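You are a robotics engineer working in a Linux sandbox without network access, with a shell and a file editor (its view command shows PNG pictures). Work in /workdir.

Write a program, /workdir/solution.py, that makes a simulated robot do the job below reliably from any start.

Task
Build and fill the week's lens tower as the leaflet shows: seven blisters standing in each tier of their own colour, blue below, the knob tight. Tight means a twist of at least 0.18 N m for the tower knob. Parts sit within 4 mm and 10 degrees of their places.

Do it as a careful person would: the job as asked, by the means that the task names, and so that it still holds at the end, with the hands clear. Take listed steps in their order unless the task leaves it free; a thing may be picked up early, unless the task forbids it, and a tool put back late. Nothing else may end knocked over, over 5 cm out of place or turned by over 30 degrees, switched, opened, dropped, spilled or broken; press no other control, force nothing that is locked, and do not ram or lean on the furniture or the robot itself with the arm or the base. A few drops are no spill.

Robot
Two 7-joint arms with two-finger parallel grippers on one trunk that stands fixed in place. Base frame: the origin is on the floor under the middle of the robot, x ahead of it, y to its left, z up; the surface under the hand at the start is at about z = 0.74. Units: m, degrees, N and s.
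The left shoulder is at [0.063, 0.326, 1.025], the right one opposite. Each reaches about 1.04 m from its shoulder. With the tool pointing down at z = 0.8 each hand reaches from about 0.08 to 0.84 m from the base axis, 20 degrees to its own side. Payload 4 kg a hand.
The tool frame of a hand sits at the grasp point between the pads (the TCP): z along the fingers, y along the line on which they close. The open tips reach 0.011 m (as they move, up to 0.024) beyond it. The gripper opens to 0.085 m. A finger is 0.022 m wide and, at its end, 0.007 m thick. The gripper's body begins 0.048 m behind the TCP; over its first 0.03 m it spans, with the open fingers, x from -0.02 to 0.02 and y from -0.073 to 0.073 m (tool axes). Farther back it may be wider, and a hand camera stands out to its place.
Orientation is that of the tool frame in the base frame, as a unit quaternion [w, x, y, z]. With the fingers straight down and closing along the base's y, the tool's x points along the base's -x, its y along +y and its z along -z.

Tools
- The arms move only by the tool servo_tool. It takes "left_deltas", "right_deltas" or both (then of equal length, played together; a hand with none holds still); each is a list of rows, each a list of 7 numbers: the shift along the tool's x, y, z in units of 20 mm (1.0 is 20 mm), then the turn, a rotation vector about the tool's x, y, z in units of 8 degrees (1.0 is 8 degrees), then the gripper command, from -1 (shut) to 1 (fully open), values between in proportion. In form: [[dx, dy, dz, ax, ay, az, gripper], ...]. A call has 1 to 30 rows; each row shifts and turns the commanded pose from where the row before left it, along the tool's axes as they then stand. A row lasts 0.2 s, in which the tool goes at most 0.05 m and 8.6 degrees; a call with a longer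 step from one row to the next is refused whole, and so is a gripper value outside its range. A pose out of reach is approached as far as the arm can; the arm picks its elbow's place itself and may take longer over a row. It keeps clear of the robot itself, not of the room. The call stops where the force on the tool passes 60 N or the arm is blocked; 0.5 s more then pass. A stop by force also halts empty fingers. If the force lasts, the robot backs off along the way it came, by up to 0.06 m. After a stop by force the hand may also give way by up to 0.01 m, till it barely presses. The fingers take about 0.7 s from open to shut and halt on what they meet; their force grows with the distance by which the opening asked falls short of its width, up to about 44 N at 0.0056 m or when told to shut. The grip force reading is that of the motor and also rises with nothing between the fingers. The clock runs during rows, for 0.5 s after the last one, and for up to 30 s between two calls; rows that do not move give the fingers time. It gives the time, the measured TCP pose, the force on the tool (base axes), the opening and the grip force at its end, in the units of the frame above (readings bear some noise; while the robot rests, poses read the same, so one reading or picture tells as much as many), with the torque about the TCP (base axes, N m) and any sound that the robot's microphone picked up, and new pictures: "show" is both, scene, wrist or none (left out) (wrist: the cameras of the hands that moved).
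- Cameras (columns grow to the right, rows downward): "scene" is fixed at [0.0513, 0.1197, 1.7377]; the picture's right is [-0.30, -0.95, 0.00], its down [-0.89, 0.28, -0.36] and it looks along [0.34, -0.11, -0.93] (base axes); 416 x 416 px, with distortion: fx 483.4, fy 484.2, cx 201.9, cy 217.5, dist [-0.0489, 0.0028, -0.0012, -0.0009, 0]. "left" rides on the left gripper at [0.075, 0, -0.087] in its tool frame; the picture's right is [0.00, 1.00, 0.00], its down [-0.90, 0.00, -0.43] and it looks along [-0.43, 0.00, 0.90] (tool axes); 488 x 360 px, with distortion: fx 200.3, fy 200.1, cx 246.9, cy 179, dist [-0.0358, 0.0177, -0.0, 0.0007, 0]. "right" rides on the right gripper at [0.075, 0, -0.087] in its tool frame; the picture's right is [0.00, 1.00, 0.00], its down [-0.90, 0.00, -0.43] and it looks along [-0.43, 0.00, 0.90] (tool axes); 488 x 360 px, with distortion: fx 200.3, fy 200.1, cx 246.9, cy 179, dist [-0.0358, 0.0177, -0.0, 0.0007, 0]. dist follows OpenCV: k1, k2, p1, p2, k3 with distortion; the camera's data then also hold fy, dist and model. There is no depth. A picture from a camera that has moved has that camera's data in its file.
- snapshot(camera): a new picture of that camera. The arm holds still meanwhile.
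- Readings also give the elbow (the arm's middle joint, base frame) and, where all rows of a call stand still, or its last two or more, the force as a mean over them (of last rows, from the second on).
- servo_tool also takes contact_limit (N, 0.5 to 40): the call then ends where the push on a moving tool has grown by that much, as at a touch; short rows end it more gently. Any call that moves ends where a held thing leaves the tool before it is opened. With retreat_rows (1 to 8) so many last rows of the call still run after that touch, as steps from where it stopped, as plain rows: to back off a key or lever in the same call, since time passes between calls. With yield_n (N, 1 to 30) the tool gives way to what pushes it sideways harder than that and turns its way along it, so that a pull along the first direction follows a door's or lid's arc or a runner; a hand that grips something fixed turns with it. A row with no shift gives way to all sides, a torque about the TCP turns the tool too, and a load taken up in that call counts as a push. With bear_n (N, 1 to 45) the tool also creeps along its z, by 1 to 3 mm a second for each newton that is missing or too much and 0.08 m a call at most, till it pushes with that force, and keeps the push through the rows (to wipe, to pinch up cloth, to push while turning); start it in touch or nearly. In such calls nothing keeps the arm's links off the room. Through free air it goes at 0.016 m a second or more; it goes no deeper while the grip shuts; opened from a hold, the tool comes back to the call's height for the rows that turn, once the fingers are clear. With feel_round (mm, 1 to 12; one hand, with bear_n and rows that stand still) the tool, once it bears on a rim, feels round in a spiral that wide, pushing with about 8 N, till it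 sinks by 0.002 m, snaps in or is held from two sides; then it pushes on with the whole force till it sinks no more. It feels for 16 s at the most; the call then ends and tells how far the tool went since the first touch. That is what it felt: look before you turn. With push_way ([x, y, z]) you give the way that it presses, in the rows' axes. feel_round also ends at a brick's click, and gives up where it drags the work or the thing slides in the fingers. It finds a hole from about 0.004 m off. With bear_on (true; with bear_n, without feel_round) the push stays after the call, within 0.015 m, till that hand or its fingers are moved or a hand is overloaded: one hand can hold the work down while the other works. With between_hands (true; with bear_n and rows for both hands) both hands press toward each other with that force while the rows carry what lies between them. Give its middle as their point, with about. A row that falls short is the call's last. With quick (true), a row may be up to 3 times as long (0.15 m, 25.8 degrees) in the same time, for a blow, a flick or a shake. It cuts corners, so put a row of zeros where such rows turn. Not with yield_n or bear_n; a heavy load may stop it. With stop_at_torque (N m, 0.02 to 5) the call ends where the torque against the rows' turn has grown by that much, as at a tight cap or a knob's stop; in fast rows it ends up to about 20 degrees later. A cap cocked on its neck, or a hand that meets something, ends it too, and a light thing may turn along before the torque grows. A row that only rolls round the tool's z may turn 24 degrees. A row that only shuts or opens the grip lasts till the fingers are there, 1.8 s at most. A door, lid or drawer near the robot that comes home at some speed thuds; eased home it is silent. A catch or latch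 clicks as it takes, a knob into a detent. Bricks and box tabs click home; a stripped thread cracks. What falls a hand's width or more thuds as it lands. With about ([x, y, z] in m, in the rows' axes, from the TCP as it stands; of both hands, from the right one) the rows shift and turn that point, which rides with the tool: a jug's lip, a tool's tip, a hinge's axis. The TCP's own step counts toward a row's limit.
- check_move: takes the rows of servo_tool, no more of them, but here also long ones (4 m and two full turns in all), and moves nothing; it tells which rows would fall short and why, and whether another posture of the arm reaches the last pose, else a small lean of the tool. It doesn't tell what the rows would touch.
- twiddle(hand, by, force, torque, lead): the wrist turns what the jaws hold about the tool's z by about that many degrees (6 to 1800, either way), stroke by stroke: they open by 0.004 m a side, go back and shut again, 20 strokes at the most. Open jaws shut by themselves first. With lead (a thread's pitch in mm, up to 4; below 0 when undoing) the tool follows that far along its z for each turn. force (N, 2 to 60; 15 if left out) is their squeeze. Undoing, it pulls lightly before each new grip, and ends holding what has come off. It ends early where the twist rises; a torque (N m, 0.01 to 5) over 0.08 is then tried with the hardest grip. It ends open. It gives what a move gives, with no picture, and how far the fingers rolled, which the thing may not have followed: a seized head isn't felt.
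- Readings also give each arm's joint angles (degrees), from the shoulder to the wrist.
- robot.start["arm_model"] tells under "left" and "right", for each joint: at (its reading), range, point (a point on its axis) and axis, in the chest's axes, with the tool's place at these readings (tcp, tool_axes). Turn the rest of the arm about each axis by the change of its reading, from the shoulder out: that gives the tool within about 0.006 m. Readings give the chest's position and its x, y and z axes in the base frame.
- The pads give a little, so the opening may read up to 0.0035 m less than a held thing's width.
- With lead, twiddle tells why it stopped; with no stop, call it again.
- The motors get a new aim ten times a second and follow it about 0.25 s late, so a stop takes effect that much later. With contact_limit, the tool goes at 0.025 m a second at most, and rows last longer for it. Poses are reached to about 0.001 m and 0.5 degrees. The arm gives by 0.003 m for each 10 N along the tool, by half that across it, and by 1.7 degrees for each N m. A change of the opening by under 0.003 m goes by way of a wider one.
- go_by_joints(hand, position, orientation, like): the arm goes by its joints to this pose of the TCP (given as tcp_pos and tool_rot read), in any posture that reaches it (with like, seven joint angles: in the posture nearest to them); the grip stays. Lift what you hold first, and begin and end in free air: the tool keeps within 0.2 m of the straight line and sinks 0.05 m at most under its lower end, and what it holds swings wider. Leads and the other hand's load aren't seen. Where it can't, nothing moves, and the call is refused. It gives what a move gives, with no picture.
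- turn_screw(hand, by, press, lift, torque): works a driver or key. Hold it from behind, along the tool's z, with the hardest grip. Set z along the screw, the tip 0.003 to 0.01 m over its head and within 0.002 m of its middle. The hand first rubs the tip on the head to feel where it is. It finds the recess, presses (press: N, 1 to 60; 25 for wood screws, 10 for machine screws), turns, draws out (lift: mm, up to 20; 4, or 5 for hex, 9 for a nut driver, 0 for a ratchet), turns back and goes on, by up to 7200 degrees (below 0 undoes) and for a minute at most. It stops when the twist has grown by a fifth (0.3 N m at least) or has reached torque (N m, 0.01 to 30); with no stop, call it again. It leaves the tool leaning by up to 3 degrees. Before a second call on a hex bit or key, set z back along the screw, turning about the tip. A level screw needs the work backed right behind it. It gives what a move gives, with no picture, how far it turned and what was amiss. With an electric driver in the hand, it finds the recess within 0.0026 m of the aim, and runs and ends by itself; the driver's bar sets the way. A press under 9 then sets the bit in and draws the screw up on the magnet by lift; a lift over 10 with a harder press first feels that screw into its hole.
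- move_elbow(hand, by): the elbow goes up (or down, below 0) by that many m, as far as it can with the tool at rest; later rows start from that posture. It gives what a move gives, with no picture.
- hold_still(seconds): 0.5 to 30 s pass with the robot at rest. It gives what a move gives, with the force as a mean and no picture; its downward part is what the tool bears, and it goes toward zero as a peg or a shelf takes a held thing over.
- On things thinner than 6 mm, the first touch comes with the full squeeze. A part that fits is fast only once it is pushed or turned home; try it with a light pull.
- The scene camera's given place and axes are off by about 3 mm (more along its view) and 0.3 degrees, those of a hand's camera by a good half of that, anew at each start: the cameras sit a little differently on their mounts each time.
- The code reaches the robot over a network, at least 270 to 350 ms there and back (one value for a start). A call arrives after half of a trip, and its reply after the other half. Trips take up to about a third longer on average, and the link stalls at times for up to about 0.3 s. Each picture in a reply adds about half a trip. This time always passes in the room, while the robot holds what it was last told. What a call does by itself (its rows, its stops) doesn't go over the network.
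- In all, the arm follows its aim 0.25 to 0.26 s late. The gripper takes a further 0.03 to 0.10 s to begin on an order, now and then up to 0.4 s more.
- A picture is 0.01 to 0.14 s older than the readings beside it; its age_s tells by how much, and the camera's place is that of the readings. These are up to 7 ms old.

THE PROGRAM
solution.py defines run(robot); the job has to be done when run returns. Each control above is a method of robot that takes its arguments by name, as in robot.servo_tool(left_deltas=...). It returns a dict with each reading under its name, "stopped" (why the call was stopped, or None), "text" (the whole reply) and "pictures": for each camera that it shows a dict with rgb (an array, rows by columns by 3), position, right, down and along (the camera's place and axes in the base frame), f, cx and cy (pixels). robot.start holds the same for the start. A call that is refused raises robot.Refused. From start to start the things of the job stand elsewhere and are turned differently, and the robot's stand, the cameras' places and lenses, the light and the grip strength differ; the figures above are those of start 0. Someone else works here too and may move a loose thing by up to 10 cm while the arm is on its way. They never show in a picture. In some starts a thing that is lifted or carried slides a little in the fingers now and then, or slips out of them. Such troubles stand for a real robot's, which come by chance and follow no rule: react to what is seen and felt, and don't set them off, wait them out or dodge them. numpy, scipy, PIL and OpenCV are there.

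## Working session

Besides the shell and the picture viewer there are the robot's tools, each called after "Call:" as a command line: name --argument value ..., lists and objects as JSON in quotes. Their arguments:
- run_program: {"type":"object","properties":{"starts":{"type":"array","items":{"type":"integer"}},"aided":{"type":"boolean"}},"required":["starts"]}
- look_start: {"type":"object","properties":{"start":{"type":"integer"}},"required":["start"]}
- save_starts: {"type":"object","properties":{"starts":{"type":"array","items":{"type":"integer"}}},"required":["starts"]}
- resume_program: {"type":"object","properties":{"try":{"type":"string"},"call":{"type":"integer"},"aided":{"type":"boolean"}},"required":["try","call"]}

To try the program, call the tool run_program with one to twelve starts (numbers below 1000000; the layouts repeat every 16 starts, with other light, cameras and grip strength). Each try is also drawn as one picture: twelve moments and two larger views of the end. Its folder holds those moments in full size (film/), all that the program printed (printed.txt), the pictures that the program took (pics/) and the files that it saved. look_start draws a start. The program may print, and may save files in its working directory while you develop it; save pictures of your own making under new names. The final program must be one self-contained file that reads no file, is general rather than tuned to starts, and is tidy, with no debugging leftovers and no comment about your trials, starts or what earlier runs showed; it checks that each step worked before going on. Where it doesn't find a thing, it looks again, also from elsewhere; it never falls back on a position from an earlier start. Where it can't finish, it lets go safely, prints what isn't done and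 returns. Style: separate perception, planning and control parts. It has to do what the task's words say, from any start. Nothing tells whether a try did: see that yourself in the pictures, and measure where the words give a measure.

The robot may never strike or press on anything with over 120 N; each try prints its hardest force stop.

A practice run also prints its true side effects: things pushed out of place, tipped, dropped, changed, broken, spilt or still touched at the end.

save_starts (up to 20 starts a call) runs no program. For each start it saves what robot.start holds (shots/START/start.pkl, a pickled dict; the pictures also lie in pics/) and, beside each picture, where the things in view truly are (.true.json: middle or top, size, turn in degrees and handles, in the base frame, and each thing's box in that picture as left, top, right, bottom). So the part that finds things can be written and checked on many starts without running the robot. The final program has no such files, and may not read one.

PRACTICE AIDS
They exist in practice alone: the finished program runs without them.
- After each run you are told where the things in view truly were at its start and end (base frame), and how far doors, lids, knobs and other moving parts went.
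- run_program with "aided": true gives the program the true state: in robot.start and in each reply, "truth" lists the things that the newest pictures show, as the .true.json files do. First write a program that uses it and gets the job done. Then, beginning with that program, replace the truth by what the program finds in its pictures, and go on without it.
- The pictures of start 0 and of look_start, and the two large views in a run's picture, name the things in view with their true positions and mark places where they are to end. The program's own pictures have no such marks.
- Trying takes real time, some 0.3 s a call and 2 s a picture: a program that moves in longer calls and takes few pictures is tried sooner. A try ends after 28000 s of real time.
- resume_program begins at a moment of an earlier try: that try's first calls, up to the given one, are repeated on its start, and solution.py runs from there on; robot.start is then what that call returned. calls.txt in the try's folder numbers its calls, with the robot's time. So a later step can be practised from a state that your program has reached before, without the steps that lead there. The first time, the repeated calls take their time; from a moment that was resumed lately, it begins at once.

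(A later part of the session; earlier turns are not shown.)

```bash
cd /workdir && cat dev/last.py && cat dev/env.py && cat dev/build.py
```

```text
class _Enough(BaseException): pass
def _run(robot):
    b = Builder(robot); s = b.steps(); s[0][1](); s[1][1](); sc = b.scene; h = b.handler; tier = sc.stack[-1]
    r = np.random.default_rng(int(abs(robot.start['left_tcp_pos'][0]) * 1e4)); G = blister_grips(8); arm = b.arms.make_way_for(b.arms.both[0])
    part = sc.named('blue blister')[0]
    def drop(tip):
        h.fetch(arm, part, G); spot = sc.free_spots(0.05, place(arm.tool))[0]
        b.arms.travel(arm, sorted([upright((*spot, MAT_TOP + 0.018), y) @ tip @ inverse(arm.hold) for y in range(0, 360, 30)], key=arm.effort))
        arm.let_go(0.05); arm.rise(0.9); b.scout.find_again(part); note('LIES', part.pose[2, :3])
    def guard(f):
        try: f()
        except Trouble as t: print(t); h.free_hands(G); b.scout.find_again(part)
    def regrip():
        o = [g for a, g in h.rank_grips(arm, part, G) if a is arm and abs(g.width - BLISTER.rail_height) < 1e-6 and strain(part.pose @ g.pose, 1) < 0.5]
        if o and h.pick_up(arm, part, [o[int(r.integers(len(o)))]], True): h.put_down(arm, G, arm)
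        b.scout.find_again(part)
    def push(): h.push_clear(arm, part, G); b.scout.find_again(part)
    def onto_deck():
        o = [g for a, g in h.rank_grips(arm, part, G) if a is arm and g.rank == 2.2]
        if o and h.pick_up(arm, part, o, True):
            rest = turn('y', 90 if part.pose[2, 0] < 0 else -90) @ shift(z=-0.018)
            T = sorted([tier.pose @ turn('z', k * DAY_ANGLE + 20) @ shift(0.044, 0, TIER.deck + 0.016) @ turn('z', y) @ rest @ inverse(arm.hold) for k in range(7) for y in (60, -60)], key=arm.effort)
            T = [t for t in T if clearance([t], hand_points(0.03), sc.solids()) > 0.004]
            t = T[b.arms.travel(arm, [shift(z=0.04) @ t for t in T], T)]; arm.move(t, 3 * MM, contact_limit=3); arm.let_go(0.01); arm.rise(0.88); note('ON DECK', brief(part.pose))
    guard(lambda: drop(turn('x', 35)))
    for f in (regrip, regrip, regrip, push, push): guard(f)
    guard(lambda: drop(turn('y', 50))); guard(onto_deck)
    conf = b.confirm_blister; b.scout.calibrate = lambda *a: None
    def conf2(*a):
        if conf(*a): raise _Enough()
    b.confirm_blister = conf2
    try: b.fill_tier()
    except _Enough: print('enough')
_CAP[:] = [500, 900]
import glob,pickle,sys,os
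def source(names=None):
    fs=sorted(glob.glob('/workdir/src/*.py'))
    return ''.join(open(f).read() for f in fs)
for _f in sorted(glob.glob('/workdir/src/*.py')): exec(compile(open(_f).read(),_f,'exec'))
exec(open('/workdir/dev/hook.py').read()); _S['echo']=True
np.set_printoptions(precision=2,suppress=True,linewidth=170)
def q2R(q): return Rotation.from_quat([q[1],q[2],q[3],q[0]]).as_matrix()
def oldview(f,mount=None):
    d=pickle.load(open(f,'rb')); v=View(d['pic'],d['op'],mount or Mount()); v.truth=d['truth']; return v
def draw(view,items,centre=None,half=60,S=600,solids=(),gain=True):
    """items: list of (shape,frame) or point arrays"""
    pts=[]
    for it in items:
        if isinstance(it,tuple):
            sh,fr=it; o=sh.outline(carry(inverse(fr),view.eye)); P=carry(fr,o.points); P=P[view.sees(P,[*solids,*sh.masks(fr)])]
        else: P=np.array(it).reshape(-1,3)
        pts.append(view.project(P))
    c=np.vstack(pts).mean(0) if centre is None else view.project(np.array(centre))
    k=S/(2*half); M=np.array([[-k,0,S/2+k*c[0]],[0,-k,S/2+k*c[1]]])
    im=cv2.warpAffine(view.rgb[:,:,::-1].copy(),M,(S,S),flags=cv2.INTER_CUBIC)
    im=im*(245./np.percentile(im,99.7) if gain else 150)
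    im=np.clip(im,0,255).astype(np.uint8)
    for p,col in zip(pts,[(0,0,255),(0,255,0),(0,255,255),(255,0,255)]*9):
        for q in p@M[:,:2].T+M[:,2]: cv2.circle(im,(int(q[0]*16),int(q[1]*16)),20,col,-1,cv2.LINE_AA,4)
    return im
def sheet(ims,nc,out='/workdir/tmp/a.png'):
    ims=list(ims)
    while len(ims)%nc: ims.append(ims[0]*0)
    cv2.imwrite(out,np.vstack([np.hstack(ims[i:i+nc]) for i in range(0,len(ims),nc)]))
def label(im,t): cv2.putText(im,str(t),(4,16),0,0.5,(0,255,255),1,cv2.LINE_AA); return im
SH={'Foot':FOOT,'Tier':TIER,'Spacer':SPACER,'Lid':LID,'Knob':KNOB,'Blister':BLISTER,'Leaflet':LEAFLET,'Rack':RACK}
class Log:
    def __init__(s,d):
        s.d=d if d.startswith('/') else '/workdir/runs/'+d; s.L=pickle.load(open(s.d+'/log.pkl','rb')); s.P={}
        for i,e in enumerate(s.L):
            for c,p in e.get('pics',{}).items(): s.P[p['no']]=(i,c,p,e.get('state'))
        s.files=[f for f in sorted(glob.glob(s.d+'/pics/*.png')) if not os.path.basename(f).startswith('000_')]
        s.files.sort(key=lambda f:int(os.path.basename(f).split('_')[0]))
    def view(s,n,mount=None):
        i,c,p,st=s.P[n]; m=mount or Mount()
        if mount is None: m.error=st['mount']
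        v=View({**p,'rgb':cv2.imread(s.files[n-1])[:,:,::-1]},st['opening'],m); v.state=st; v.call=i+1
        v.parts=[Part(a,SH.get(b),{'foot':'dark','knob':'dark','lid':'white','spacer':'white','blister':'blue' if f[2,3]<.8 else 'purple'}.get(a,a.split()[0]),f) for a,b,f in st['parts']]; return v
def full(v,w=488): return cv2.resize(np.clip(v.rgb[::-1,::-1,::-1]*150,0,255).astype(np.uint8),(w,w*360//488),interpolation=cv2.INTER_AREA if w<488 else cv2.INTER_CUBIC)
import glob,sys,re
s=''.join(open(f).read() for f in sorted(glob.glob('/workdir/src/*.py')))
if len(sys.argv)>1 and sys.argv[1]=='final':
    s=''.join(l for l in s.splitlines(True) if not l.rstrip().endswith('#D'))
else:
    s+=open('/workdir/dev/hook.py').read()
    for f in sys.argv[1:]: s+=open(f).read()
compile(s,'solution.py','exec')
open('/workdir/solution.py','w').write(s); print(len(s.splitlines()),'lines')
```

```bash
cd /workdir && cat src/e_planning.py src/f_control.py
```

```text
# ======================================================================================
# Planning
# ======================================================================================

DOWN = pose(rotation=np.diag([-1.0, 1.0, -1.0]))
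PAD_HALF = 11 * MM
UPPER_ARM, FOREARM, WRIST = 0.421, 0.314, 0.310
ROW_TURN = 8.0


def attitude(yaw, lean=0.0):
    """The tool pointing down, its camera behind that heading, and leaning toward its camera."""
    return turn('z', yaw) @ turn('y', -lean) @ DOWN


def look_pose(target, distance, yaw, lean=0.0, slant=10.0):
    """The tool's pose that has `target` in the camera's view, `slant` degrees off the fingers' way."""
    axes = attitude(yaw, lean)
    sight = np.array([-np.sin(np.radians(slant)), 0, np.cos(np.radians(slant))])
    return pose(np.asarray(target) - carry(axes, sight * distance + place(CAMERA_SEAT))) @ axes


def pinch(width, floor, lean):
    """The tool's pose, in a part's frame, that holds it with the pads' lowest edge at `floor`."""
    tip, axes = finger_reach(width), attitude(0, lean)
    touch = carry(axes, (6 * MM * np.sin(np.radians(lean)), 0, tip - 5 * MM))
    lowest = min(carry(axes, (x, 0, tip))[2] for x in (-PAD_HALF, PAD_HALF))
    return shift(-touch[0], 0, floor - lowest) @ axes


def shallow_pinch(width, floor, lean, depth):
    """The same, with the pads reaching only `depth` past the part's middle, toward a table."""
    grip = pinch(width, floor, lean)
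    side = np.sign(lean)
    reach = max(side * carry(grip, (x, 0, finger_reach(width)))[0] for x in (-PAD_HALF, PAD_HALF))
    return shift(side * (depth - reach)) @ grip


def hand_points(opening):
    """Points on the skin of the gripper, its camera and the wrist, in the tool's frame."""
    tip, inner = finger_reach(opening), opening / 2
    xs = np.linspace(-PAD_HALF, PAD_HALF, 5)
    link = np.linspace((inner + 0.029, tip - 0.046), (0.061 + inner / 5, -0.063 - 0.6 * inner), 6)
    half = [*product(xs, inner + np.array([0, 4, 7.5]) * MM, (tip, tip - 0.005)),
            *product(xs, (inner, inner + 0.0125), tip - np.array([10, 18, 27, 37]) * MM),
            *product((-0.02, 0, 0.02), (inner + 0.005, inner + 0.017), (tip - 0.045,)),
            *product((-0.02, 0, 0.02), np.linspace(0, 0.04 + inner / 2, 5), (-0.048, -0.063, -0.078)),
            *((x, y, z) for x in (-0.016, 0, 0.016) for y, z in link)]
    body = [spokes(20) * radius - UP * back for radius, back in (
        (0.046, 0.083), (0.046, 0.095), (0.046, 0.11), (0.048, 0.125), (0.058, 0.14), (0.058, 0.16),
        (0.058, 0.18), (0.052, 0.21), (0.052, 0.25), (0.058, 0.3))]
    camera = place(CAMERA_SEAT) + np.array(list(product((-0.02, 0, 0.02), (-0.022, 0, 0.022), (-0.03, 0.005))))
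    bulge = list(product((0.045, 0.06, 0.075), np.linspace(-0.048, 0.048, 7), (-0.14, -0.16, -0.18)))
    return np.vstack([half, np.array(half) * (1, -1, 1), *body, camera, bulge])


def skin_points(shape):
    """Points on the outside of a part, in its own frame."""
    solids = shape.solids(pose())
    return np.vstack([*(solid.corners() for solid in solids), *(solid.skin(0.015)[0] for solid in solids)])


def clearance(tools, points, solids):
    """The least gap between the points, carried through those poses, and the solids."""
    cloud = np.vstack([carry(tool, points) for tool in tools])
    return min([solid.distance(cloud).min() for solid in solids], default=1.0)


def shoulder(side):
    return np.array([0.063, side * 0.328, 1.025])


def wound_yaws(tool, side, present):
    """The ways to count the tool's heading that keep the last joint in its range, the best first."""
    way = place(tool) - shoulder(side)
    seam = np.degrees(np.arctan2(way[1], way[0]))
    wound = (side * (heading(tool) - seam)) % 360
    counts = [count for count in (wound, wound - 360, wound + 360) if -40 < count < 400]
    counts.sort(key=lambda count: abs(seam + side * count - present) + 1000 * (abs(count - 180) > 192))
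    return [seam + side * count for count in counts]


def strain(tool, side):
    """0 for a pose that the arm takes with ease; it grows toward the limits of the joints."""
    wrist = carry(tool, (0, 0, -WRIST))
    span = np.linalg.norm(wrist - shoulder(side))
    way = (wrist - shoulder(side)) / span
    along = np.clip((UPPER_ARM ** 2 - FOREARM ** 2 + span ** 2) / (2 * span), 0, UPPER_ARM)
    elbow = shoulder(side) + along * way + np.sqrt(UPPER_ARM ** 2 - along ** 2) * unit(UP - way[2] * way)
    forearm = unit(wrist - elbow)
    bend = np.degrees(np.arccos(np.clip(forearm @ tool[:3, 2], -1, 1)))
    offset = place(tool) - shoulder(side)
    seam = abs(wrap(heading(tool) - np.degrees(np.arctan2(offset[1], offset[0]))))
    return float(3 * soft(span, 0.29, 0.24) + 3 * soft(span, 0.67, 0.73) + 2 * soft(bend, 40, 15)
                 + 3 * soft(bend, 98, 117) + soft(seam, 35, 0))


def between(start, start_yaw, end, end_yaw, step, swing=ROW_TURN):
    """Poses a row apart on the straight way from one pose to another."""
    first, last = (turn('z', -yaw)[:3, :3] @ tool[:3, :3] for tool, yaw in ((start, start_yaw), (end, end_yaw)))
    rest = Rotation.from_matrix(first.T @ last).as_rotvec()
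    way = place(end) - place(start)
    count = max(1, int(np.ceil(max(np.linalg.norm(way) / step,
                                   (abs(end_yaw - start_yaw) + np.degrees(np.linalg.norm(rest))) / swing))))
    return [upright(place(start) + way * share, start_yaw + (end_yaw - start_yaw) * share)
            @ pose(rotation=first) @ nudge(np.r_[0, 0, 0, rest * share])
            for share in np.arange(1, count + 1) / count]


def at_height(tool, height):
    return shift(z=height - tool[2, 3]) @ tool


def detour(start, end, centre, radius):
    """Level points from start to end that go round a circle instead of through it."""
    way = np.linspace(start[:2], end[:2], 60) - centre[:2]
    angles = np.unwrap(np.arctan2(way[:, 1], way[:, 0]))
    spans = np.maximum(np.hypot(*way.T), min(radius, *np.hypot(*way[[0, -1]].T)))
    gone = np.r_[0, np.cumsum(np.hypot(np.diff(spans), spans[1:] * np.diff(angles)) + 1e-9)]
    angles, spans = (np.interp(np.linspace(0, gone[-1], 60), gone, values) for values in (angles, spans))
    return centre[:2] + spans[:, None] * np.c_[np.cos(angles), np.sin(angles)]


def plan_route(start, start_yaw, end, end_yaw, points, solids, step, avoid=None):
    """Up, across as low as the solids allow, and down; None if no height is clear.

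    With `avoid`, a centre and a radius, the way across goes round that circle.
    """
    track = detour(place(start), place(end), *avoid) if avoid else np.linspace(start[:2, 3], end[:2, 3], 60)
    stretch = max(1, np.hypot(*np.diff(track, axis=0).T).sum() / max(apart(start, end), MM))

    def across(floor, spacing):
        tools = [start, *between(start, start_yaw, end, end_yaw, spacing / stretch)]
        spots = [np.interp(np.linspace(0, 1, len(tools)), np.linspace(0, 1, 60), column) for column in track.T]
        return [pose((x, y, max(tool[2, 3], floor)), tool[:3, :3]) for tool, x, y in zip(tools, *spots)]

    low, high = sorted((start[2, 3], end[2, 3]))
    for floor in np.r_[np.arange(low, high, 0.02), high + np.arange(0, 0.3, 0.02)]:
        if clearance(across(floor, 0.015), points, solids) > 0.015:
            first, *rest = across(floor, step)
            up = [*between(start, start_yaw, first, start_yaw, step), first] if floor > start[2, 3] else []
            down = [rest[-1], *between(rest[-1], end_yaw, end, end_yaw, step)] if floor > end[2, 3] else []
            return up + rest + down
    return None


class Grip:
    """A way to hold a part: the tool's pose in the part's frame, and the width between the pads.

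    The rank is 0 where the part can be built in as it is held, 1 where it can be stood upright
    for a better grip, and 2 or more where it can only be laid down some other way.
    `laid` is the part's attitude when it is put down. A part that tips as the fingers shut is
    approached at `pose` and ends up held at `held`.
    """

    def __init__(self, frame, width, rank, spare=0.016, laid=None, held=None):
        self.pose, self.width, self.rank, self.opening = frame, width, rank, width + spare
        self.laid = pose() if laid is None else laid
        self.held, self.tips = frame if held is None else held, held is not None

    def lean(self):
        return 180 - tilt(self.pose)

    def retreat(self, frame):
        """The way out from a part at `frame`: as nearly upward as the pads allow."""
        tool = frame @ (self.held if self.tips and frame[2, 2] > 0 else self.pose)
        return unit(UP - tool[2, 1] * tool[:3, 1])

    def room(self, frame, solids):
        """The hand's clearance at a part. The finger tips need half as much, and may touch down at the end."""
        points, tool = hand_points(self.opening), frame @ self.pose
        tips = points[:, 2] > finger_reach(self.opening) - 0.015
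        tools = [pose(self.retreat(frame) * back) @ tool for back in (0, 0.004, 0.012, 0.025)]
        return min(2 * clearance(tools[1:], points[tips], solids), clearance(tools, points[~tips], solids))


def round_grips(shape, seat, tower):
    """Grips across the hub. Low on the post, the hand has to lean to keep clear of the post's top."""
    width = 2 * shape.hub_radius
    floor = shape.height - 13 * MM if shape in (SPACER, KNOB) else shape.deck + 1.5 * MM
    grips = []
    for lean in (0, 10, 18, 26, 34, 45):
        frame = pinch(width, floor, lean)
        gap = clearance([seat @ frame], hand_points(width + 0.004), tower)
        note('lean', lean, 'gap %.1f' % (gap * 1e3))  #D
        grips += [Grip(turn('z', yaw) @ frame, width, int(gap < 4 * MM)) for yaw in range(0, 360, 15)]
    if shape in (TIER, LID):
        return grips + [rim_grip(shape, yaw, roll) for yaw, roll in product(range(0, 360, 20), (0, 180))]
    aslant = pinch(width, floor, -45)
    across = shift(z=shape.height / 2) @ turn('y', -90) @ pinch(width, -6 * MM, 0)
    for yaw in range(0, 360, 20):
        about, back = turn('z', yaw), turn('z', -yaw)
        grips += [Grip(about @ aslant, width, 1),
                  Grip(about @ across, width, 2, laid=turn('y', 90) @ back),
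                  Grip(turned_over(about, shape) @ aslant, width, 2, laid=turn('y', -90) @ back)]
    return grips


def rim_grip(shape, yaw, roll, pitch=25):
    """A grip on the rim of a disc that lies on its hub; it is put down on edge, to sink upright."""
    opening, gap = shape.deck + 0.014, shape.height - shape.deck
    level = turn('x', 90) @ turn('y', 90)
    tip = shift(0.003 + (gap - 8.5 * MM) / np.tan(np.radians(pitch)) - shape.radius, 0, 8.5 * MM - gap - shape.deck)
    approach = tip @ turn('y', pitch) @ level @ shift(0, opening / 2, -finger_reach(opening))
    held = shift(0.014 - shape.radius, 0, -shape.deck / 2) @ level @ shift(z=-finger_reach(shape.deck))
    about = turn('z', yaw) @ turn('x', 180)
    return Grip(about @ approach @ turn('z', roll), shape.deck, 2, 0.014, turn('y', 45) @ turn('z', -yaw),
                about @ held @ turn('z', roll))


def blister_grips(slot_lean):
    """Grips on the plate above the rails, grips across the rails, and those for a blister that lies."""
    on_plate, width = shift(y=BLISTER.plate / 2 - BLISTER.half_depth), 2 * BLISTER.half_width
    depth = BLISTER.half_depth - 0.8 * MM

    def plate_grip(yaw, lean, rank):
        frame = on_plate @ turn('z', yaw) @ pinch(0, BLISTER.rail_height + 3 * MM, lean)
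        laid = turn('z', yaw) @ turn('y', lean) @ turn('z', -yaw)
        return Grip(frame, BLISTER.plate, rank, 0.014, laid if rank == 2 else None)

    grips = [plate_grip(180, slot_lean, 0)]
    grips += [plate_grip(yaw, lean, 1 + (abs(lean) > 50))
              for yaw, lean in product((0, 180), (0, 20, -20, 35, -35, 48, -48, 90, -90))]
    grips += [Grip(turn('z', yaw) @ shallow_pinch(width, 5 * MM, lean, depth), width, 1, 0.011)
              for yaw, lean in product((90, -90), (33, 40, 48))]
    return grips + lying_blister_grips()


def lying_blister_grips():
    """Grips on any two faces of a blister that lies with its label up, its dome up, or on an edge."""
    width, thickness, length, body = 2 * BLISTER.half_width, 2 * BLISTER.half_depth, BLISTER.height, BLISTER.rail_height
    label_up, dome_up, ground = turn('x', 90), turn('x', -90), 0.8 * MM - BLISTER.half_depth
    flat = [(label_up, 90, width, body / 2, ground, 2), (label_up, 0, length, length / 2, ground, 2.5),
            (dome_up, 90, width, body / 2, ground, 2), (dome_up, 0, body, body / 2, ground + BLISTER.plate, 2.5)]
    on_edge = [(turn('y', tipped), yaw, span, along, -2 * MM, rank) for tipped in (90, -90)
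               for yaw, span, along, rank in ((0, thickness, body / 2, 2.2), (90, length, length / 2, 2.5))]
    choices = [*product(flat + on_edge, (0, 22, -22, 45, -45), [0]), *product(flat, (0, 22, -22), (0.011, -0.011))]
    grips = []
    for ((upward, yaw, span, along, floor, rank), lean, aside), about in product(choices, (0, 180)):
        frame = shift(z=along) @ upward @ turn('z', yaw + about) @ shift(aside) @ pinch(span, floor, lean)
        grips.append(Grip(frame, span, rank + abs(lean) / 100 + 0.4 * bool(aside), 0.011, inverse(upward)))
    return grips


def ways_out(part, grips, solids):
    """Level shifts of a part, first the short ones that brush little and leave room for a grip."""
    steepest = cheapest_first(((part.pose @ grip.pose)[2, 2] + 0.05 * grip.rank, grip) for grip in grips)[:8]
    skin = carry(part.pose, skin_points(part.shape)) + UP * 2 * MM

    def cost(way):
        brushing = sum(max(-clearance([pose(way * share)], skin, solids), 0) for share in np.linspace(0, 1, 8))
        room = max(grip.room(pose(way) @ part.pose, solids) for grip in steepest)
        return np.linalg.norm(way) + 5 * brushing + 0.2 * soft(room, 12 * MM, -4 * MM)

    return sorted((spoke * length for spoke, length in product(spokes(16), (0.015, 0.03, 0.05))), key=cost)


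def pushing_poses(part, way):
    """Poses in which the shut fingers stand just behind a part, as low as it lies."""
    lowest, points, solids, tools = lowest_point(part.pose, part.shape), hand_points(0), part.solids(), []
    for lean, yaw in product((0, 15, -15), range(0, 360, 45)):
        tool = upright((*part.middle()[:2], lowest), np.degrees(np.arctan2(way[1], way[0])) + yaw) @ pinch(0, 0, lean)
        backed = (pose(-unit(way) * back) @ tool for back in np.arange(0.01, 0.2, 2 * MM))
        tools.append(next(tool for tool in backed if clearance([tool], points, solids) > 3 * MM))
    return tools


def plan_pushes(part, grips, solids):
    """Yields strokes of the shut fingers, each a first pose and a shift, that give a part more room."""
    points = hand_points(0)
    for way in ways_out(part, grips, solids):
        rooms = [(clearance([pose(way * share + UP * 4 * MM) @ tool for share in np.linspace(0, 1, 5)], points, solids),
                  tool) for tool in pushing_poses(part, way)]
        for tool in cheapest_first((-min(room, 8 * MM) + 0.1 * tool[2, 2], tool) for room, tool in rooms
                                   if room > 2.5 * MM)[:4]:
            if all(apart(tool, other) > 8 * MM for other in part.missed_grips):
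                yield tool, way


def cheapest_first(options):
    """The choices of (cost, choice) pairs, in the order of their costs."""
    return [choice for _, choice in sorted(options, key=lambda option: option[0])]


def floor_at(height):
    return Box(pose(), (-2, -2, 0), (2, 2, height))


def floor_under(part):
    """The table or the mat, whichever a part lies on."""
    return floor_at(MAT_TOP if lowest_point(part.pose, part.shape) > MAT_TOP - 3 * MM else TABLE_TOP)


class Scene:
    """What is known of the things on the table. The stack begins with the foot."""

    def __init__(self):
        self.loose, self.fixtures, self.stack, self.mat_points = [], [], [], []

    @property
    def foot(self):
        return self.stack[0]

    def named(self, name):
        return [part for part in self.loose if part.name == name]

    def parts(self, without=None):
        blisters = [Part('blister', BLISTER, tier.colour, tier.pose @ TIER.seat(day))
                    for tier in self.stack for day in tier.filled]
        return [part for part in [*self.loose, *self.fixtures, *self.stack, *blisters]
                if part is not without and part.located]

    def solids(self, without=None):
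        return [solid for part in self.parts(without) for solid in part.solids()]

    def next_seat(self):
        """The pose of the next part on the post, turned as the foot is."""
        return self.foot.pose @ shift(z=sum(part.shape.height for part in self.stack))

    def add_to_stack(self, part, frame):
        self.loose.remove(part)
        self.stack.append(part)
        part.pose, part.located = frame, True
        self.move_tower(frame)

    def move_tower(self, frame):
        """Puts the axis of every part of the stack through that pose."""
        for part in self.stack:
            part.pose = pose((*frame[:2, 3], part.pose[2, 3]), part.pose[:3, :3])

    def free_spots(self, radius, near, most=7):
        """Clear places on the mat for a thing of that radius, the roomiest and nearest first."""
        hull = cv2.convexHull(np.array(self.mat_points)[:, :2].astype(np.float32))
        spots = np.array([(x, y, MAT_TOP + 0.012) for x, y in GRID[::6, ::6].reshape(-1, 2)
                          if cv2.pointPolygonTest(hull, (x, y), True) > min(radius, 0.025)])
        room = np.min([solid.distance(spots) for solid in self.solids()], 0) - radius
        merit = np.minimum(room, 0.06) - 0.1 * np.linalg.norm(spots[:, :2] - near[:2], axis=1) - (room < 0.01)
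        chosen = []
        while len(chosen) < most and merit.max() > -0.5:
            chosen.append(spots[merit.argmax(), :2])
            merit[np.linalg.norm(spots[:, :2] - chosen[-1], axis=1) < 0.045] = -1
        return chosen

# ======================================================================================
# Control
# ======================================================================================

WIDE_OPEN = 0.085
SLIP_NOTICE = 4  # rows that pass before the robot reports a lost part
HOME_JOINTS = {'left': [-20, 20, -45, 95, 15, 75, 150], 'right': [-35, 20, -65, 95, 20, 78, 147]}


class Trouble(Exception):
    """A step did not work; the message says what was seen or felt."""


class Slipped(Trouble):
    """The part in the hand has left it."""


class Arm:
    """One arm with its gripper and its camera."""

    def __init__(self, robot, name):
        self.robot, self.name, self.side = robot, name, 1 if name == 'left' else -1
        self.mount, self.asked_opening, self.yaw = Mount(), WIDE_OPEN, 0.0
        self.load, self.grip, self.hold, self.offset = None, None, None, np.zeros(3)
        self.read(robot.start)

    def call(self, control, **arguments):
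        try:
            return getattr(self.robot, control)(**arguments)
        except self.robot.Refused as refusal:
            raise Trouble(f'{control} was refused: {refusal}') from None

    def read(self, reply):
        w, x, y, z = reply[self.name + '_tool_rot']
        self.tool = pose(reply[self.name + '_tcp_pos'] + self.offset, Rotation.from_quat([x, y, z, w]).as_matrix())
        self.yaw += wrap(heading(self.tool) - self.yaw)
        self.opening = reply[self.name + '_opening']
        self.force = np.array(reply[self.name + '_ft_force'])
        self.joints = np.array(reply[self.name + '_joint angles'])
        return reply

    def look(self):
        """Takes a picture. The camera's place tells the hand's better than the readings do."""
        view = View(self.call('snapshot', camera=self.name)['pictures'][self.name], self.opening, self.mount)
        self.offset += (place(view.tool) - place(self.tool)) / 2
        self.tool = view.tool
        return view

    def points(self):
        """Points on the hand and on what it holds, in the tool's frame."""
        points = hand_points(self.opening if self.load else self.asked_opening)
        return np.vstack([points, carry(self.hold, skin_points(self.load.shape))]) if self.load else points

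    def rows(self, tools):
        grip = float(np.clip(2 * self.asked_opening / WIDE_OPEN - 1, -1, 1))
        steps = [step_of(inverse(a) @ b) for a, b in zip([self.tool, *tools], tools)]
        return [[*map(float, step[:3] / 0.02), *map(float, np.degrees(step[3:]) / 8), grip] for step in steps]

    def follow(self, tools, **options):
        """Runs through poses that are a row apart. Gives the reason of a stop, or None."""
        rows = self.rows(tools)
        for first in range(0, len(rows), 30):
            yaw = self.yaw + sum(wrap(heading(b) - heading(a))
                                 for a, b in zip([self.tool, *tools[first:]], tools[first:first + 30]))
            track = [self.tool, *tools[first:first + 30]]
            reply = self.call('servo_tool', **{self.name + '_deltas': rows[first:first + 30]}, **options)
            self.yaw = (self.yaw + yaw) / 2 if reply['stopped'] else yaw
            self.read(reply)
            if self.load and (self.opening < self.grip.width / 2 or 'left the tool' in (reply['stopped'] or '')):
                reached = np.argmin([np.linalg.norm(place(tool) - place(self.tool)) for tool in track])
                part = self.unload(track[max(reached - SLIP_NOTICE, 0)])
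                raise Slipped(f'the {part.name} slipped out of the {self.name} hand')
            if reply['stopped']:
                return reply['stopped']
        return None

    def move(self, target, step=0.03, **options):
        """A straight move with little turning."""
        yaw = self.yaw + wrap(heading(target) - self.yaw)
        return self.follow(between(self.tool, self.yaw, target, yaw, step), **options)

    def rise(self, height, step=0.03):
        if height > self.tool[2, 3]:
            self.move(at_height(self.tool, height), step)

    def settle(self, target, within, tries=4):
        """Corrects the pose until it is level within `within` of the target."""
        for _ in range(tries):
            if apart(self.tool, target) < within and abs(self.tool[2, 3] - target[2, 3]) < within + MM:
                break
            if np.linalg.norm(self.force) > 5:
                break
            self.move(target)

    def routes(self, target, solids, avoid=None):
        """Yields the clear ways to a pose, the best first."""
        for yaw, circle_to_avoid in product(wound_yaws(target, self.side, self.yaw), [avoid, None][not avoid:]):
            route = plan_route(self.tool, self.yaw, target, yaw, self.points(), solids,
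                               0.03 if self.load else 0.045, circle_to_avoid)
            if route:
                yield route

    def effort(self, tool):
        return strain(tool, self.side) + abs(wound_yaws(tool, self.side, self.yaw)[0] - self.yaw) / 400

    def can_follow(self, tools):
        picks = np.unique(np.linspace(0, len(tools) - 1, min(len(tools), 30)).round().astype(int))
        try:
            reply = self.call('check_move', **{self.name + '_deltas': self.rows([tools[i] for i in picks])})
        except Trouble:
            return False
        return 'every row is in reach' in reply['text']

    def drive(self, route):
        stopped = self.follow(route)
        miss = step_of(inverse(route[-1]) @ self.tool)
        if stopped or np.linalg.norm(miss[:3]) > 0.012 or np.linalg.norm(miss[3:]) > np.radians(4):
            raise Trouble(f'the {self.name} arm did not arrive ({stopped or "out of reach"})')

    def set_opening(self, opening):
        self.asked_opening = opening
        self.follow([self.tool])

    def unload(self, tool):
        """Notes that the part left the hand at that pose, and gives the part."""
        part, self.load = self.load, None
        part.pose = tool @ self.hold
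        return part

    def let_go(self, spare):
        part = self.unload(self.tool)
        self.set_opening(self.grip.width + spare)
        return part

    def twist(self, degrees, torque):
        """Turns the knob between the fingers; gives how far, and whether the torque was reached."""
        reply = self.read(self.call('twiddle', hand=self.name, by=degrees, force=15, torque=torque,
                                    lead=KNOB.pitch / MM))
        self.asked_opening = self.opening
        return abs(reply.get('fingers rolled', 0)), 'rose to the torque' in (reply['stopped'] or '')

    def go_home(self):
        """Goes to the arm's own side, elbow up, with the last joint unwound, if there is a way."""
        self.rise(1.03)
        for x, y, z in ((0.42, 0.27, 1.07), (0.5, 0.22, 1.14), (0.42, 0.36, 1.12)):
            try:
                self.read(self.call('go_by_joints', hand=self.name, position=[x, self.side * y, z],
                                    orientation=[0, 0, 1, 0], like=HOME_JOINTS[self.name]))
            except Trouble:
                continue
            self.yaw = heading(self.tool)
            return

    def wrist_is_flipped(self):
        return self.joints[5] < 0

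    def rest_pose(self):
        return shift(0.36, self.side * 0.46, 1.06) @ attitude(self.side * 75)


class Arms:
    """Both arms. One works at a time, and its ways keep clear of what the scene holds."""

    def __init__(self, robot, scene):
        self.scene, self.both = scene, [Arm(robot, 'left'), Arm(robot, 'right')]

    def ranked(self, position, poses=()):
        """The arm on that side of the tower first, unless the poses are much easier for the other."""
        side = np.sign(position[1] - (self.scene.foot.pose[1, 3] if self.scene.stack else 0))
        return sorted(self.both, key=lambda arm: (arm.side != side) + sum(strain(tool, arm.side) for tool in poses))

    def make_way_for(self, arm):
        for other in self.both:
            if other is not arm and apart(other.tool, other.rest_pose()) > 0.02:
                self.travel(other, [other.rest_pose()])
        return arm

    def travel(self, arm, targets, then=None, avoid=None):
        """Goes to the first of the targets from which the arm can go on, and gives its number."""
        solids = [*self.scene.solids(), floor_at(TABLE_TOP)]
        for fresh_posture in (not arm.load and arm.wrist_is_flipped(), True):
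            if fresh_posture and targets:
                arm.go_home()
            for number, target in enumerate(targets):
                for route in arm.routes(target, solids, avoid):
                    if arm.can_follow(route + ([then[number]] if then else [])):
                        arm.drive(route)
                        return number
                note('no way', arm.name, number, brief(target))  #D
        raise Trouble(f'the {arm.name} arm finds no way')

    def view_poses(self, arm, position, distance, slant, yaws, leans):
        """Poses that show a place, the easiest and clearest first."""
        solids, points = self.scene.solids(), arm.points()
        tools, costs = [], []
        for extra, lean, yaw in product((0, 0.04, 0.09), leans, yaws):
            tool = look_pose(position, distance + extra, yaw, lean, slant)
            eye = place(tool @ CAMERA_SEAT)
            sight = np.linspace(position + unit(eye - position) * 0.05, eye, 20)
            if clearance([tool], points, solids) > 0.018:
                tools.append(tool)
                costs.append(arm.effort(tool) + 12 * extra + abs(lean - leans[0]) / 50
                             + 1.5 * (clearance([pose()], sight, solids) < 0.01))
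        return [tools[i] for i in np.argsort(costs)]

    def look_at(self, arm, position, distance=0.27, slant=8.0, leans=(0, 15)):
        """A picture of a place, from `slant` plus one of the leans off the vertical."""
        self.travel(arm, self.view_poses(arm, position, distance, slant, range(0, 360, 30), leans)[:8])
        return arm.look()

    def look_around(self, arm, position, earlier=()):
        """Up to three pictures of a place, from sides that are neither alike nor opposite."""
        arm.asked_opening, views = WIDE_OPEN, []

        def differs(yaw, others, by, period):
            return all(abs(wrap(yaw - heading(view.tool), period)) > by for view in others)

        for _ in range(3):
            yaws = [yaw for yaw in range(0, 360, 15) if differs(yaw, views, 50, 360) and differs(yaw, views, 35, 180)]
            best = [yaw for yaw in yaws if differs(yaw, views, 95, 360) and differs(yaw, earlier, 25, 360)]
            try:
                self.travel(arm, [tool for choice in (best, yaws)
                                  for tool in self.view_poses(arm, position, 0.21, 14, choice, (15, 0))[:4]])
            except Trouble:
                break
            views.append(arm.look())
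        return views
```

```bash
cd /workdir && sed -n 1,340p src/g_job.py
```

```text
# ======================================================================================
# The job: looking
# ======================================================================================

MOST_SEARCHES = 80
SEARCH_PLACES = np.array(list(product((0.33, 0.52, 0.68), (-0.6, -0.36, -0.12, 0.12, 0.36, 0.6), [MAT_TOP])))


class Scout:
    """Moves the cameras about, and keeps the scene up to date with what they show."""

    def __init__(self, arms, scene):
        self.arms, self.scene, self.searches = arms, scene, 0

    def arm_at(self, position):
        return self.arms.make_way_for(self.arms.ranked(position)[0])

    def take_stock(self):
        scene, views = self.scene, []
        for arm in self.arms.both:
            arm.go_home()
            for x in (0.30, 0.50):
                self.arms.travel(arm, [look_pose((x, arm.side * 0.2, 1.12), 0, 0)])
                views.append(arm.look())
            self.arms.travel(arm, [arm.rest_pose()])
        scene.stack += self.round_parts('foot', FOOT, 'dark', 1, views)
        leaflet = find_leaflet(views, scene.foot.pose)
        if leaflet is not None:
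            scene.fixtures.append(Part('leaflet', LEAFLET, 'white', leaflet))
        for colour in ('purple', 'blue'):
            scene.loose += self.round_parts(colour + ' tier', TIER, colour, 1, views)
        for tier in list(scene.loose):
            arm = self.arm_at(place(tier.pose))
            views += self.calibrate(arm, tier, [view for view in views if view.mount is arm.mount])
            self.count_blisters(arm, tier, [view for view in views if view.mount is arm.mount])
        for kind in (('lid', LID, 'white', 1), ('spacer', SPACER, 'white', 2), ('knob', KNOB, 'dark', 1)):
            scene.loose += self.round_parts(*kind, views)
        scene.mat_points = [corner for part in scene.parts() for corner in part.solids()[0].corners()
                            if part.shape is not LEAFLET and tilt(part.pose) < 1 and part.pose[2, 3] > MAT_TOP - MM]
        for part in scene.parts(): note('stock', part.name, brief(part.pose)) if part.shape not in (RACK, BLISTER) else None  #D

    def round_parts(self, name, shape, colour, count, views):
        """Finds parts in the views, and looks from elsewhere for those that they do not show."""
        places, parts, latest = sorted(SEARCH_PLACES, key=lambda spot: abs(abs(spot[1]) - 0.3)), [], views
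        while True:
            frames = find_round(shape, colour, latest, self.scene.parts() + parts, count - len(parts))
            parts += [Part(name, shape, colour, frame) for frame in frames]
            if len(parts) == count:
                return parts
            if not places:
                raise Trouble(f'no {name} is in sight')
            spot = places.pop(0)
            latest = [self.arms.look_at(self.arm_at(spot), spot, 0.33)]
            views += latest

    def count_blisters(self, arm, tier, views):
        """Notes the blisters of a tier's colour; those not in sight are left to be sought later."""
        name, racks = tier.colour + ' blister', place(tier.pose) - (0.15, 0, 0)
        for offset in ((0, 0, 0), (0.04, 0.05, 0), (-0.04, -0.05, 0), None):
            frames = find_blisters(tier.colour, views, self.scene.parts())
            if frames:
                racks = np.mean([place(frame) for frame in frames], 0)
            if len(frames) == DAYS or offset is None:
                break
            views.append(self.arms.look_at(arm, racks + offset, 0.23))
        links = [pose((place(a) + place(b)) / 2, a[:3, :3]) for a, b in combinations(frames, 2)
                 if apart(a, b) < 1.2 * RACK_PITCH]
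        self.scene.fixtures += [Part('rack', RACK, 'wood', frame) for frame in frames + links]
        for number in range(DAYS):
            part = Part(name, BLISTER, tier.colour, frames[number] if number < len(frames) else pose(racks))
            part.located = number < len(frames)
            self.scene.loose.append(part)

    def calibrate(self, arm, tier, overview=()):
        """Learns how the camera sits from views of a tier from all round; gives those views."""
        built_in, foot, views = tier in self.scene.stack, self.scene.foot, []
        arm.asked_opening = WIDE_OPEN
        for yaw, distance, lean in [(30, 0.27, 0), (110, 0.19, 0), (200, 0.27, -12), (290, 0.19, 0)] * 3:
            deck, yaws = place(tier.pose) + UP * TIER.deck, arm.side * (yaw + np.array([0, -20, 20]))
            self.arms.travel(arm, self.arms.view_poses(arm, deck, distance, 12, yaws, (lean, lean + 15))[:8])
            view, solids = arm.look(), FOOT.masks(foot.pose) if built_in else foot.solids()
            guess = search_shape(TIER, [tier.pose], [view], 6 * MM, solids=solids)[0][1]
            if fit_shape(TIER, guess, [view], (4 * MM, 4 * MM, 3 * MM, 2, 2, 3), solids).share < 0.6:
                views = []
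                self.find_tower(arm) if built_in else self.find_again(tier)
                self.arms.make_way_for(arm)
                continue
            views.append(view)
            if len(views) == 4:
                # The foot stands on the mat, and so tells whether a loose tier does too.
                if not built_in and fit_mount(FOOT, foot.pose, [*overview, *views]) is not None:
                    tier.pose = fit_resting(TIER, tier.pose, views, solids).pose
                frame = fit_mount(TIER, tier.pose, views, solids)
                note('mount', arm.name, arm.mount.error[:3] * 1e3, np.degrees(arm.mount.error[3:]), frame is not None and brief(frame))  #D
                if frame is not None:
                    if built_in:
                        self.note_tower(tier, frame)
                    tier.pose = tier.pose if built_in else frame
                    return views
                views = []
        raise Trouble(f'the views of the {tier.name} do not agree')

    def tower_mark(self):
        """The topmost wide part of the tower."""
        return [part for part in self.scene.stack if part.shape in (FOOT, TIER, LID)][-1]

    def note_tower(self, mark, frame):
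        self.scene.move_tower(frame)
        mark.pose = upright(place(mark.pose), heading(frame))

    def fit_tower(self, arm, view, mark, span=6 * MM):
        """Fits a wide part of the tower within `span` of where it was."""
        solids = self.scene.solids(without=mark) + FOOT.masks(self.scene.foot.pose) * (mark.shape is TIER)
        if arm.load:
            solids += arm.load.shape.solids(view.tool @ arm.hold)
        shape, open_slots = mark.appearance(), mark.shape is TIER and len(mark.filled) < DAYS
        yaws = [0] if not open_slots else (0, -3, 3) if span < 0.01 else range(-24, 25, 6)
        guess = search_shape(shape, [mark.pose @ turn('z', yaw) for yaw in yaws], [view], span, 1.5 * MM, solids)[0][1]
        doubt = (4 * MM, 4 * MM, 1e-5, 1e-3, 1e-3, 2 if open_slots else 1e-3)
        fit = fit_shape(shape, guess, [view], doubt, solids, (4, 2, 1.5))
        note('tower', mark.name, 'share %.2f n %d' % (fit.share, fit.count), 'moved', (place(fit.pose) - place(mark.pose))[:2] * 1e3, '%.1f' % wrap(heading(fit.pose) - heading(mark.pose)), 'load' * bool(arm.load))  #D
        return fit

    def measure_tower(self, arm, view):
        """Measures the tower near where it was, and tells whether the view shows it there."""
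        mark = self.tower_mark()
        fit = self.fit_tower(arm, view, mark)
        if fit.share < 0.62 or fit.count < 30:
            return False
        self.note_tower(mark, fit.pose)
        return True

    def tower_moved(self, arm, view):
        """Whether a view past the part in the hand shows that the foot has left its place."""
        fit = self.fit_tower(arm, view, self.scene.foot)
        return fit.count > 12 and (fit.share < 0.5 or apart(fit.pose, self.scene.foot.pose) > 4.5 * MM)

    def find_tower(self, arm):
        """Looks down on the tower, and follows it if it was moved."""
        mark, foot = self.tower_mark(), self.scene.foot
        for extra in (0, 0.06, 0.13):
            view = self.arms.look_at(arm, mark.middle(), 3.8 * mark.shape.radius + extra, 3)
            earlier = mark.pose
            if not self.measure_tower(arm, view):
                self.note_tower(mark, self.fit_tower(arm, view, mark, 0.11).pose)
                if not self.measure_tower(arm, view):
                    self.note_tower(mark, earlier)
                    continue
            if mark is foot:
                foot.pose = foot.pose @ turn('z', foot_heading([view], foot.pose))
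            elif apart(mark.pose, earlier) > 0.01:
                foot.pose = foot.pose @ turn('z', heading(mark.pose) - heading(earlier))
            return
        raise Trouble('the tower is out of sight')

    def find_again(self, part):
        """Seeks a part that is not where it should be: round its last place first, then all over."""
        part.located, last, views = False, part.middle(), []
        aside = spokes(4)[self.searches // len(SEARCH_PLACES) % 4] * 0.04 * (self.searches > len(SEARCH_PLACES))
        places = [*(SEARCH_PLACES + aside), place(self.scene.next_seat())]
        places = [last, last, *sorted(places, key=lambda spot: np.linalg.norm(spot - last))]
        for _ in range(len(places)):
            spot, self.searches = places.pop(0), self.searches + 1
            if self.searches > MOST_SEARCHES:
                break
            on_tower = np.hypot(*(spot - place(self.scene.foot.pose))[:2]) < TIER.radius
            spot = np.r_[spot[:2], min(spot[2], self.scene.next_seat()[2, 3]) if on_tower else MAT_TOP + 0.015]
            views = self.arms.look_around(self.arm_at(spot), spot, views)
            found = self.identify(part, views, spot) if len(views) > 1 else None
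            note('find again', part.name, spot * 1e3, len(views), found and (brief(found[0]), found[1]))  #D
            if found:
                part.pose, part.resting = found
                if np.hypot(*(part.middle() - spot)[:2]) < (0.12 if part.resting else 0.06):
                    part.located = True
                    return
                places.insert(0, part.middle())
        raise Trouble(f'the {part.name} is nowhere to be seen')

    def identify(self, part, views, spot):
        """Gives the pose of a part in views of a spot, and whether it rests as it should; or None."""
        others, top = self.scene.parts(without=part), self.scene.stack[-1]
        found = find_lost(part.shape, part.colour, views, others, spot)
        if not found and part.shape is BLISTER and top.shape is TIER and apart(top.pose, pose(spot)) < 0.09:
            frame = blister_on_tier(top, views, others)
            return None if frame is None else (frame, False)
        return found


# ======================================================================================
# The job: picking up and putting down
# ======================================================================================

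class Handler:
    """Takes parts up, wherever and however they lie, and brings them into a grip that serves."""

    def __init__(self, arms, scene, scout):
        self.arms, self.scene, self.scout = arms, scene, scout

    def fetch(self, arm, part, grips):
        """Takes a part in a grip of rank 0; one that lies badly is put down better on the way."""
        for _ in range(8):
            just_seen = not (part.located and part.resting)
            if just_seen:
                self.scout.find_again(part)
            options = self.rank_grips(arm, part, grips)
            if not options or (len(part.missed_grips) % 4 == 3 and not part.resting):
                print(f'there is no room to grip the {part.name}')
                self.push_clear(self.scout.arm_at(part.middle()), part, grips)
                continue
            helper = self.arms.make_way_for(options[0][0])
            if self.pick_up(helper, part, [grip for other, grip in options if other is helper][:8], just_seen):
                if helper is arm and arm.grip.rank == 0:
                    return
                self.put_down(helper, grips, arm)
        raise Trouble(f'the {part.name} could not be picked up')

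    def rank_grips(self, arm, part, grips):
        """The grips for which there is room, each with an arm to take it; the best first."""
        solids, options = [*self.scene.solids(without=part), floor_under(part)], []
        for grip in grips:
            tool = part.pose @ grip.pose
            from_above = tool[2, 2] < -0.35 and (abs(tool[2, 1]) < 0.8 or grip.tips)
            room = grip.room(part.pose, solids) if from_above else 0
            if room > 1.5 * MM:
                missed = sum(soft(np.abs(other - tool)[:3, :3].max(), 0.8, 0) for other in part.missed_grips
                             if apart(other, tool) < 0.02)
                cost = 1.2 * grip.rank + abs(tool[2, 1]) + min(grip.lean(), 90) / 60 + 3 * soft(room, 8 * MM, 0)
                for helper in self.arms.both:
                    effort = helper.effort(tool) * (1 if grip.rank else 0.7) + 2.5 * (helper is not arm)
                    options.append((cost + missed + effort, (helper, grip)))
        return cheapest_first(options)

    def pick_up(self, arm, part, grips, just_seen):
        """Tries the first of the grips that is in reach, and tells whether the part is held."""
        views = []
        if part.resting and part.shape is not BLISTER:
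            views.append(self.arms.look_at(arm, place(part.pose) + UP * part.shape.height))
        arm.asked_opening = grips[0].opening
        above = 0.04 if part.shape is BLISTER else 0.05
        waits = [pose(grip.retreat(part.pose) * above) @ part.pose @ grip.pose for grip in grips]
        grip = grips[self.arms.travel(arm, waits, [part.pose @ grip.pose for grip in grips])]
        frame = self.refit(part, [*views, arm.look()]) if part.resting else None
        if frame is None and not just_seen:
            part.located = False
            return False
        spin = pose()
        if frame is not None:
            spun, part.pose = wrap(heading(frame) - heading(part.pose)), frame
            if part.shape is not BLISTER:
                spin = turn('z', -spun)
            elif abs(spun) > 30:
                return False
        target, out = part.pose @ spin @ grip.pose, grip.retreat(part.pose @ spin)
        note('grip', part.name, arm.name, 'rank', grip.rank, 'w %.0f lean %.0f' % (grip.width * 1e3, grip.lean()), brief(target))  #D
        arm.asked_opening = grip.opening
        arm.move(pose(out * (above - 5 * MM)) @ target)
        if arm.move(target, 4 * MM if part.resting else 2.5 * MM, contact_limit=4):
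            note('touched', (place(arm.tool) - place(target)) * 1e3, arm.force)  #D
            if np.linalg.norm(place(arm.tool) - place(target)) > 4 * MM:
                return self.back_off(arm, part, out)
            arm.move(pose(out * 1.5 * MM) @ arm.tool)
        else:
            arm.settle(target, 0.7 * MM)
        arm.set_opening(0)
        error = place(inverse(arm.tool) @ target)
        note('closed %.1f' % (arm.opening * 1e3), arm.force, error * 1e3)  #D
        if not max(grip.width - 4.5 * MM, grip.width / 2) < arm.opening < grip.width + (12 if grip.tips else 2.5) * MM:
            arm.set_opening(grip.opening)
            return self.back_off(arm, part, out)
        arm.load, arm.grip, arm.hold = part, grip, shift(error[0], 0, error[2]) @ inverse(spin @ grip.held)
        part.located = False
        try:
            self.lift(arm)
        except Slipped:
            part.missed_grips += [target] * (not part.resting)
            raise
        return True

    def refit(self, part, views):
        if part.shape is BLISTER:
            return refit_blister(part.pose, views[-1])
        found = recognise_at(part.shape, place(part.pose), views, self.scene.solids(without=part))
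        return found[1].pose if found and min(found[1].shares) > 0.45 else None

    def back_off(self, arm, part, out):
        part.missed_grips.append(arm.tool)
        arm.move(pose(out * 0.05) @ arm.tool)
        part.located = False
        return False

    def push_clear(self, arm, part, grips):
        """Slides a part, with the shut fingers, to where it has more room."""
        strokes = list(islice(plan_pushes(part, grips, self.scene.solids(without=part)), 12))
        arm.asked_opening = 0
        start, way = strokes[self.arms.travel(arm, [shift(z=0.045) @ start for start, _ in strokes],
                                              [pose(way) @ start for start, way in strokes])]
        part.missed_grips.append(start)
        part.located = False
        arm.settle(shift(z=0.04) @ start, 0.7 * MM)
        arm.move(shift(z=-4 * MM) @ start, 2.5 * MM, contact_limit=3)
        note('push down', (place(arm.tool) - place(start)) * 1e3, arm.force)  #D
        if arm.tool[2, 3] < start[2, 3] + 4 * MM:
            arm.move(pose(way + unit(way) * 4 * MM + UP * 0.3 * MM) @ arm.tool, 3 * MM, contact_limit=6)
            part.pose = pose(way) @ part.pose
        note('pushed', way * 1e3, brief(start), brief(arm.tool), arm.force, part.middle() * 1e3)  #D
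        arm.rise(arm.tool[2, 3] + 0.05)

    def lift(self, arm):
        """Raises the part in the hand over the racks, and off the post if it is on it."""
        frame, foot = arm.tool @ arm.hold, self.scene.foot.pose
        lowest = lowest_point(frame, arm.load.shape)
        on_post = arm.load.shape is not BLISTER and apart(frame, foot) < 0.02
        clear = foot[2, 3] + FOOT.stud_top + 0.02 if on_post else max(RACK_FLOOR + 0.062, min(lowest + 0.03, 0.9))
        arm.rise(arm.tool[2, 3] + clear - lowest, 0.012)

    def put_down(self, arm, grips, next_arm):
        """Sets the part in the hand on a free spot, as upright as the grip allows, and well turned."""
        part, grip = arm.load, arm.grip
        frames = self.rank_places(arm, grips, next_arm)
        tools = [frame @ inverse(arm.hold) for frame in frames]
        number = self.arms.travel(arm, [shift(z=0.03) @ tool for tool in tools], tools)
        arm.move(shift(z=0.015) @ tools[number])
        stopped = arm.move(shift(z=-(12 if grip.tips else 3) * MM) @ tools[number], 1.5 * MM, contact_limit=2.5)
        note('put down', part.name, grip.rank < 2, brief(frames[number]), bool(stopped), (place(arm.tool) - place(tools[number])) * 1e3, arm.force)  #D
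        arm.let_go(grip.opening - grip.width)
        part.pose, part.located, part.resting = frames[number], True, grip.rank < 2
        part.put_down_at.append(part.pose)
        arm.move(pose(grip.retreat(part.pose) * 0.05) @ arm.tool, 0.012)

    def rank_places(self, arm, grips, next_arm):
        """Poses on free spots for the part in the hand; first those from which it is taken best."""
        part, shape, grip = arm.load, arm.load.shape, arm.grip
        centred = grip.laid @ shift(z=-shape.height / 2)
        centred = shift(z=MAT_TOP - lowest_point(centred, shape)) @ centred
        solids, points = [*self.scene.solids(), floor_at(MAT_TOP)], hand_points(grip.opening)
        better = [other for other in grips if other.rank == (grip.rank >= 2) and not grip.tips]

        def cost(frame):
```

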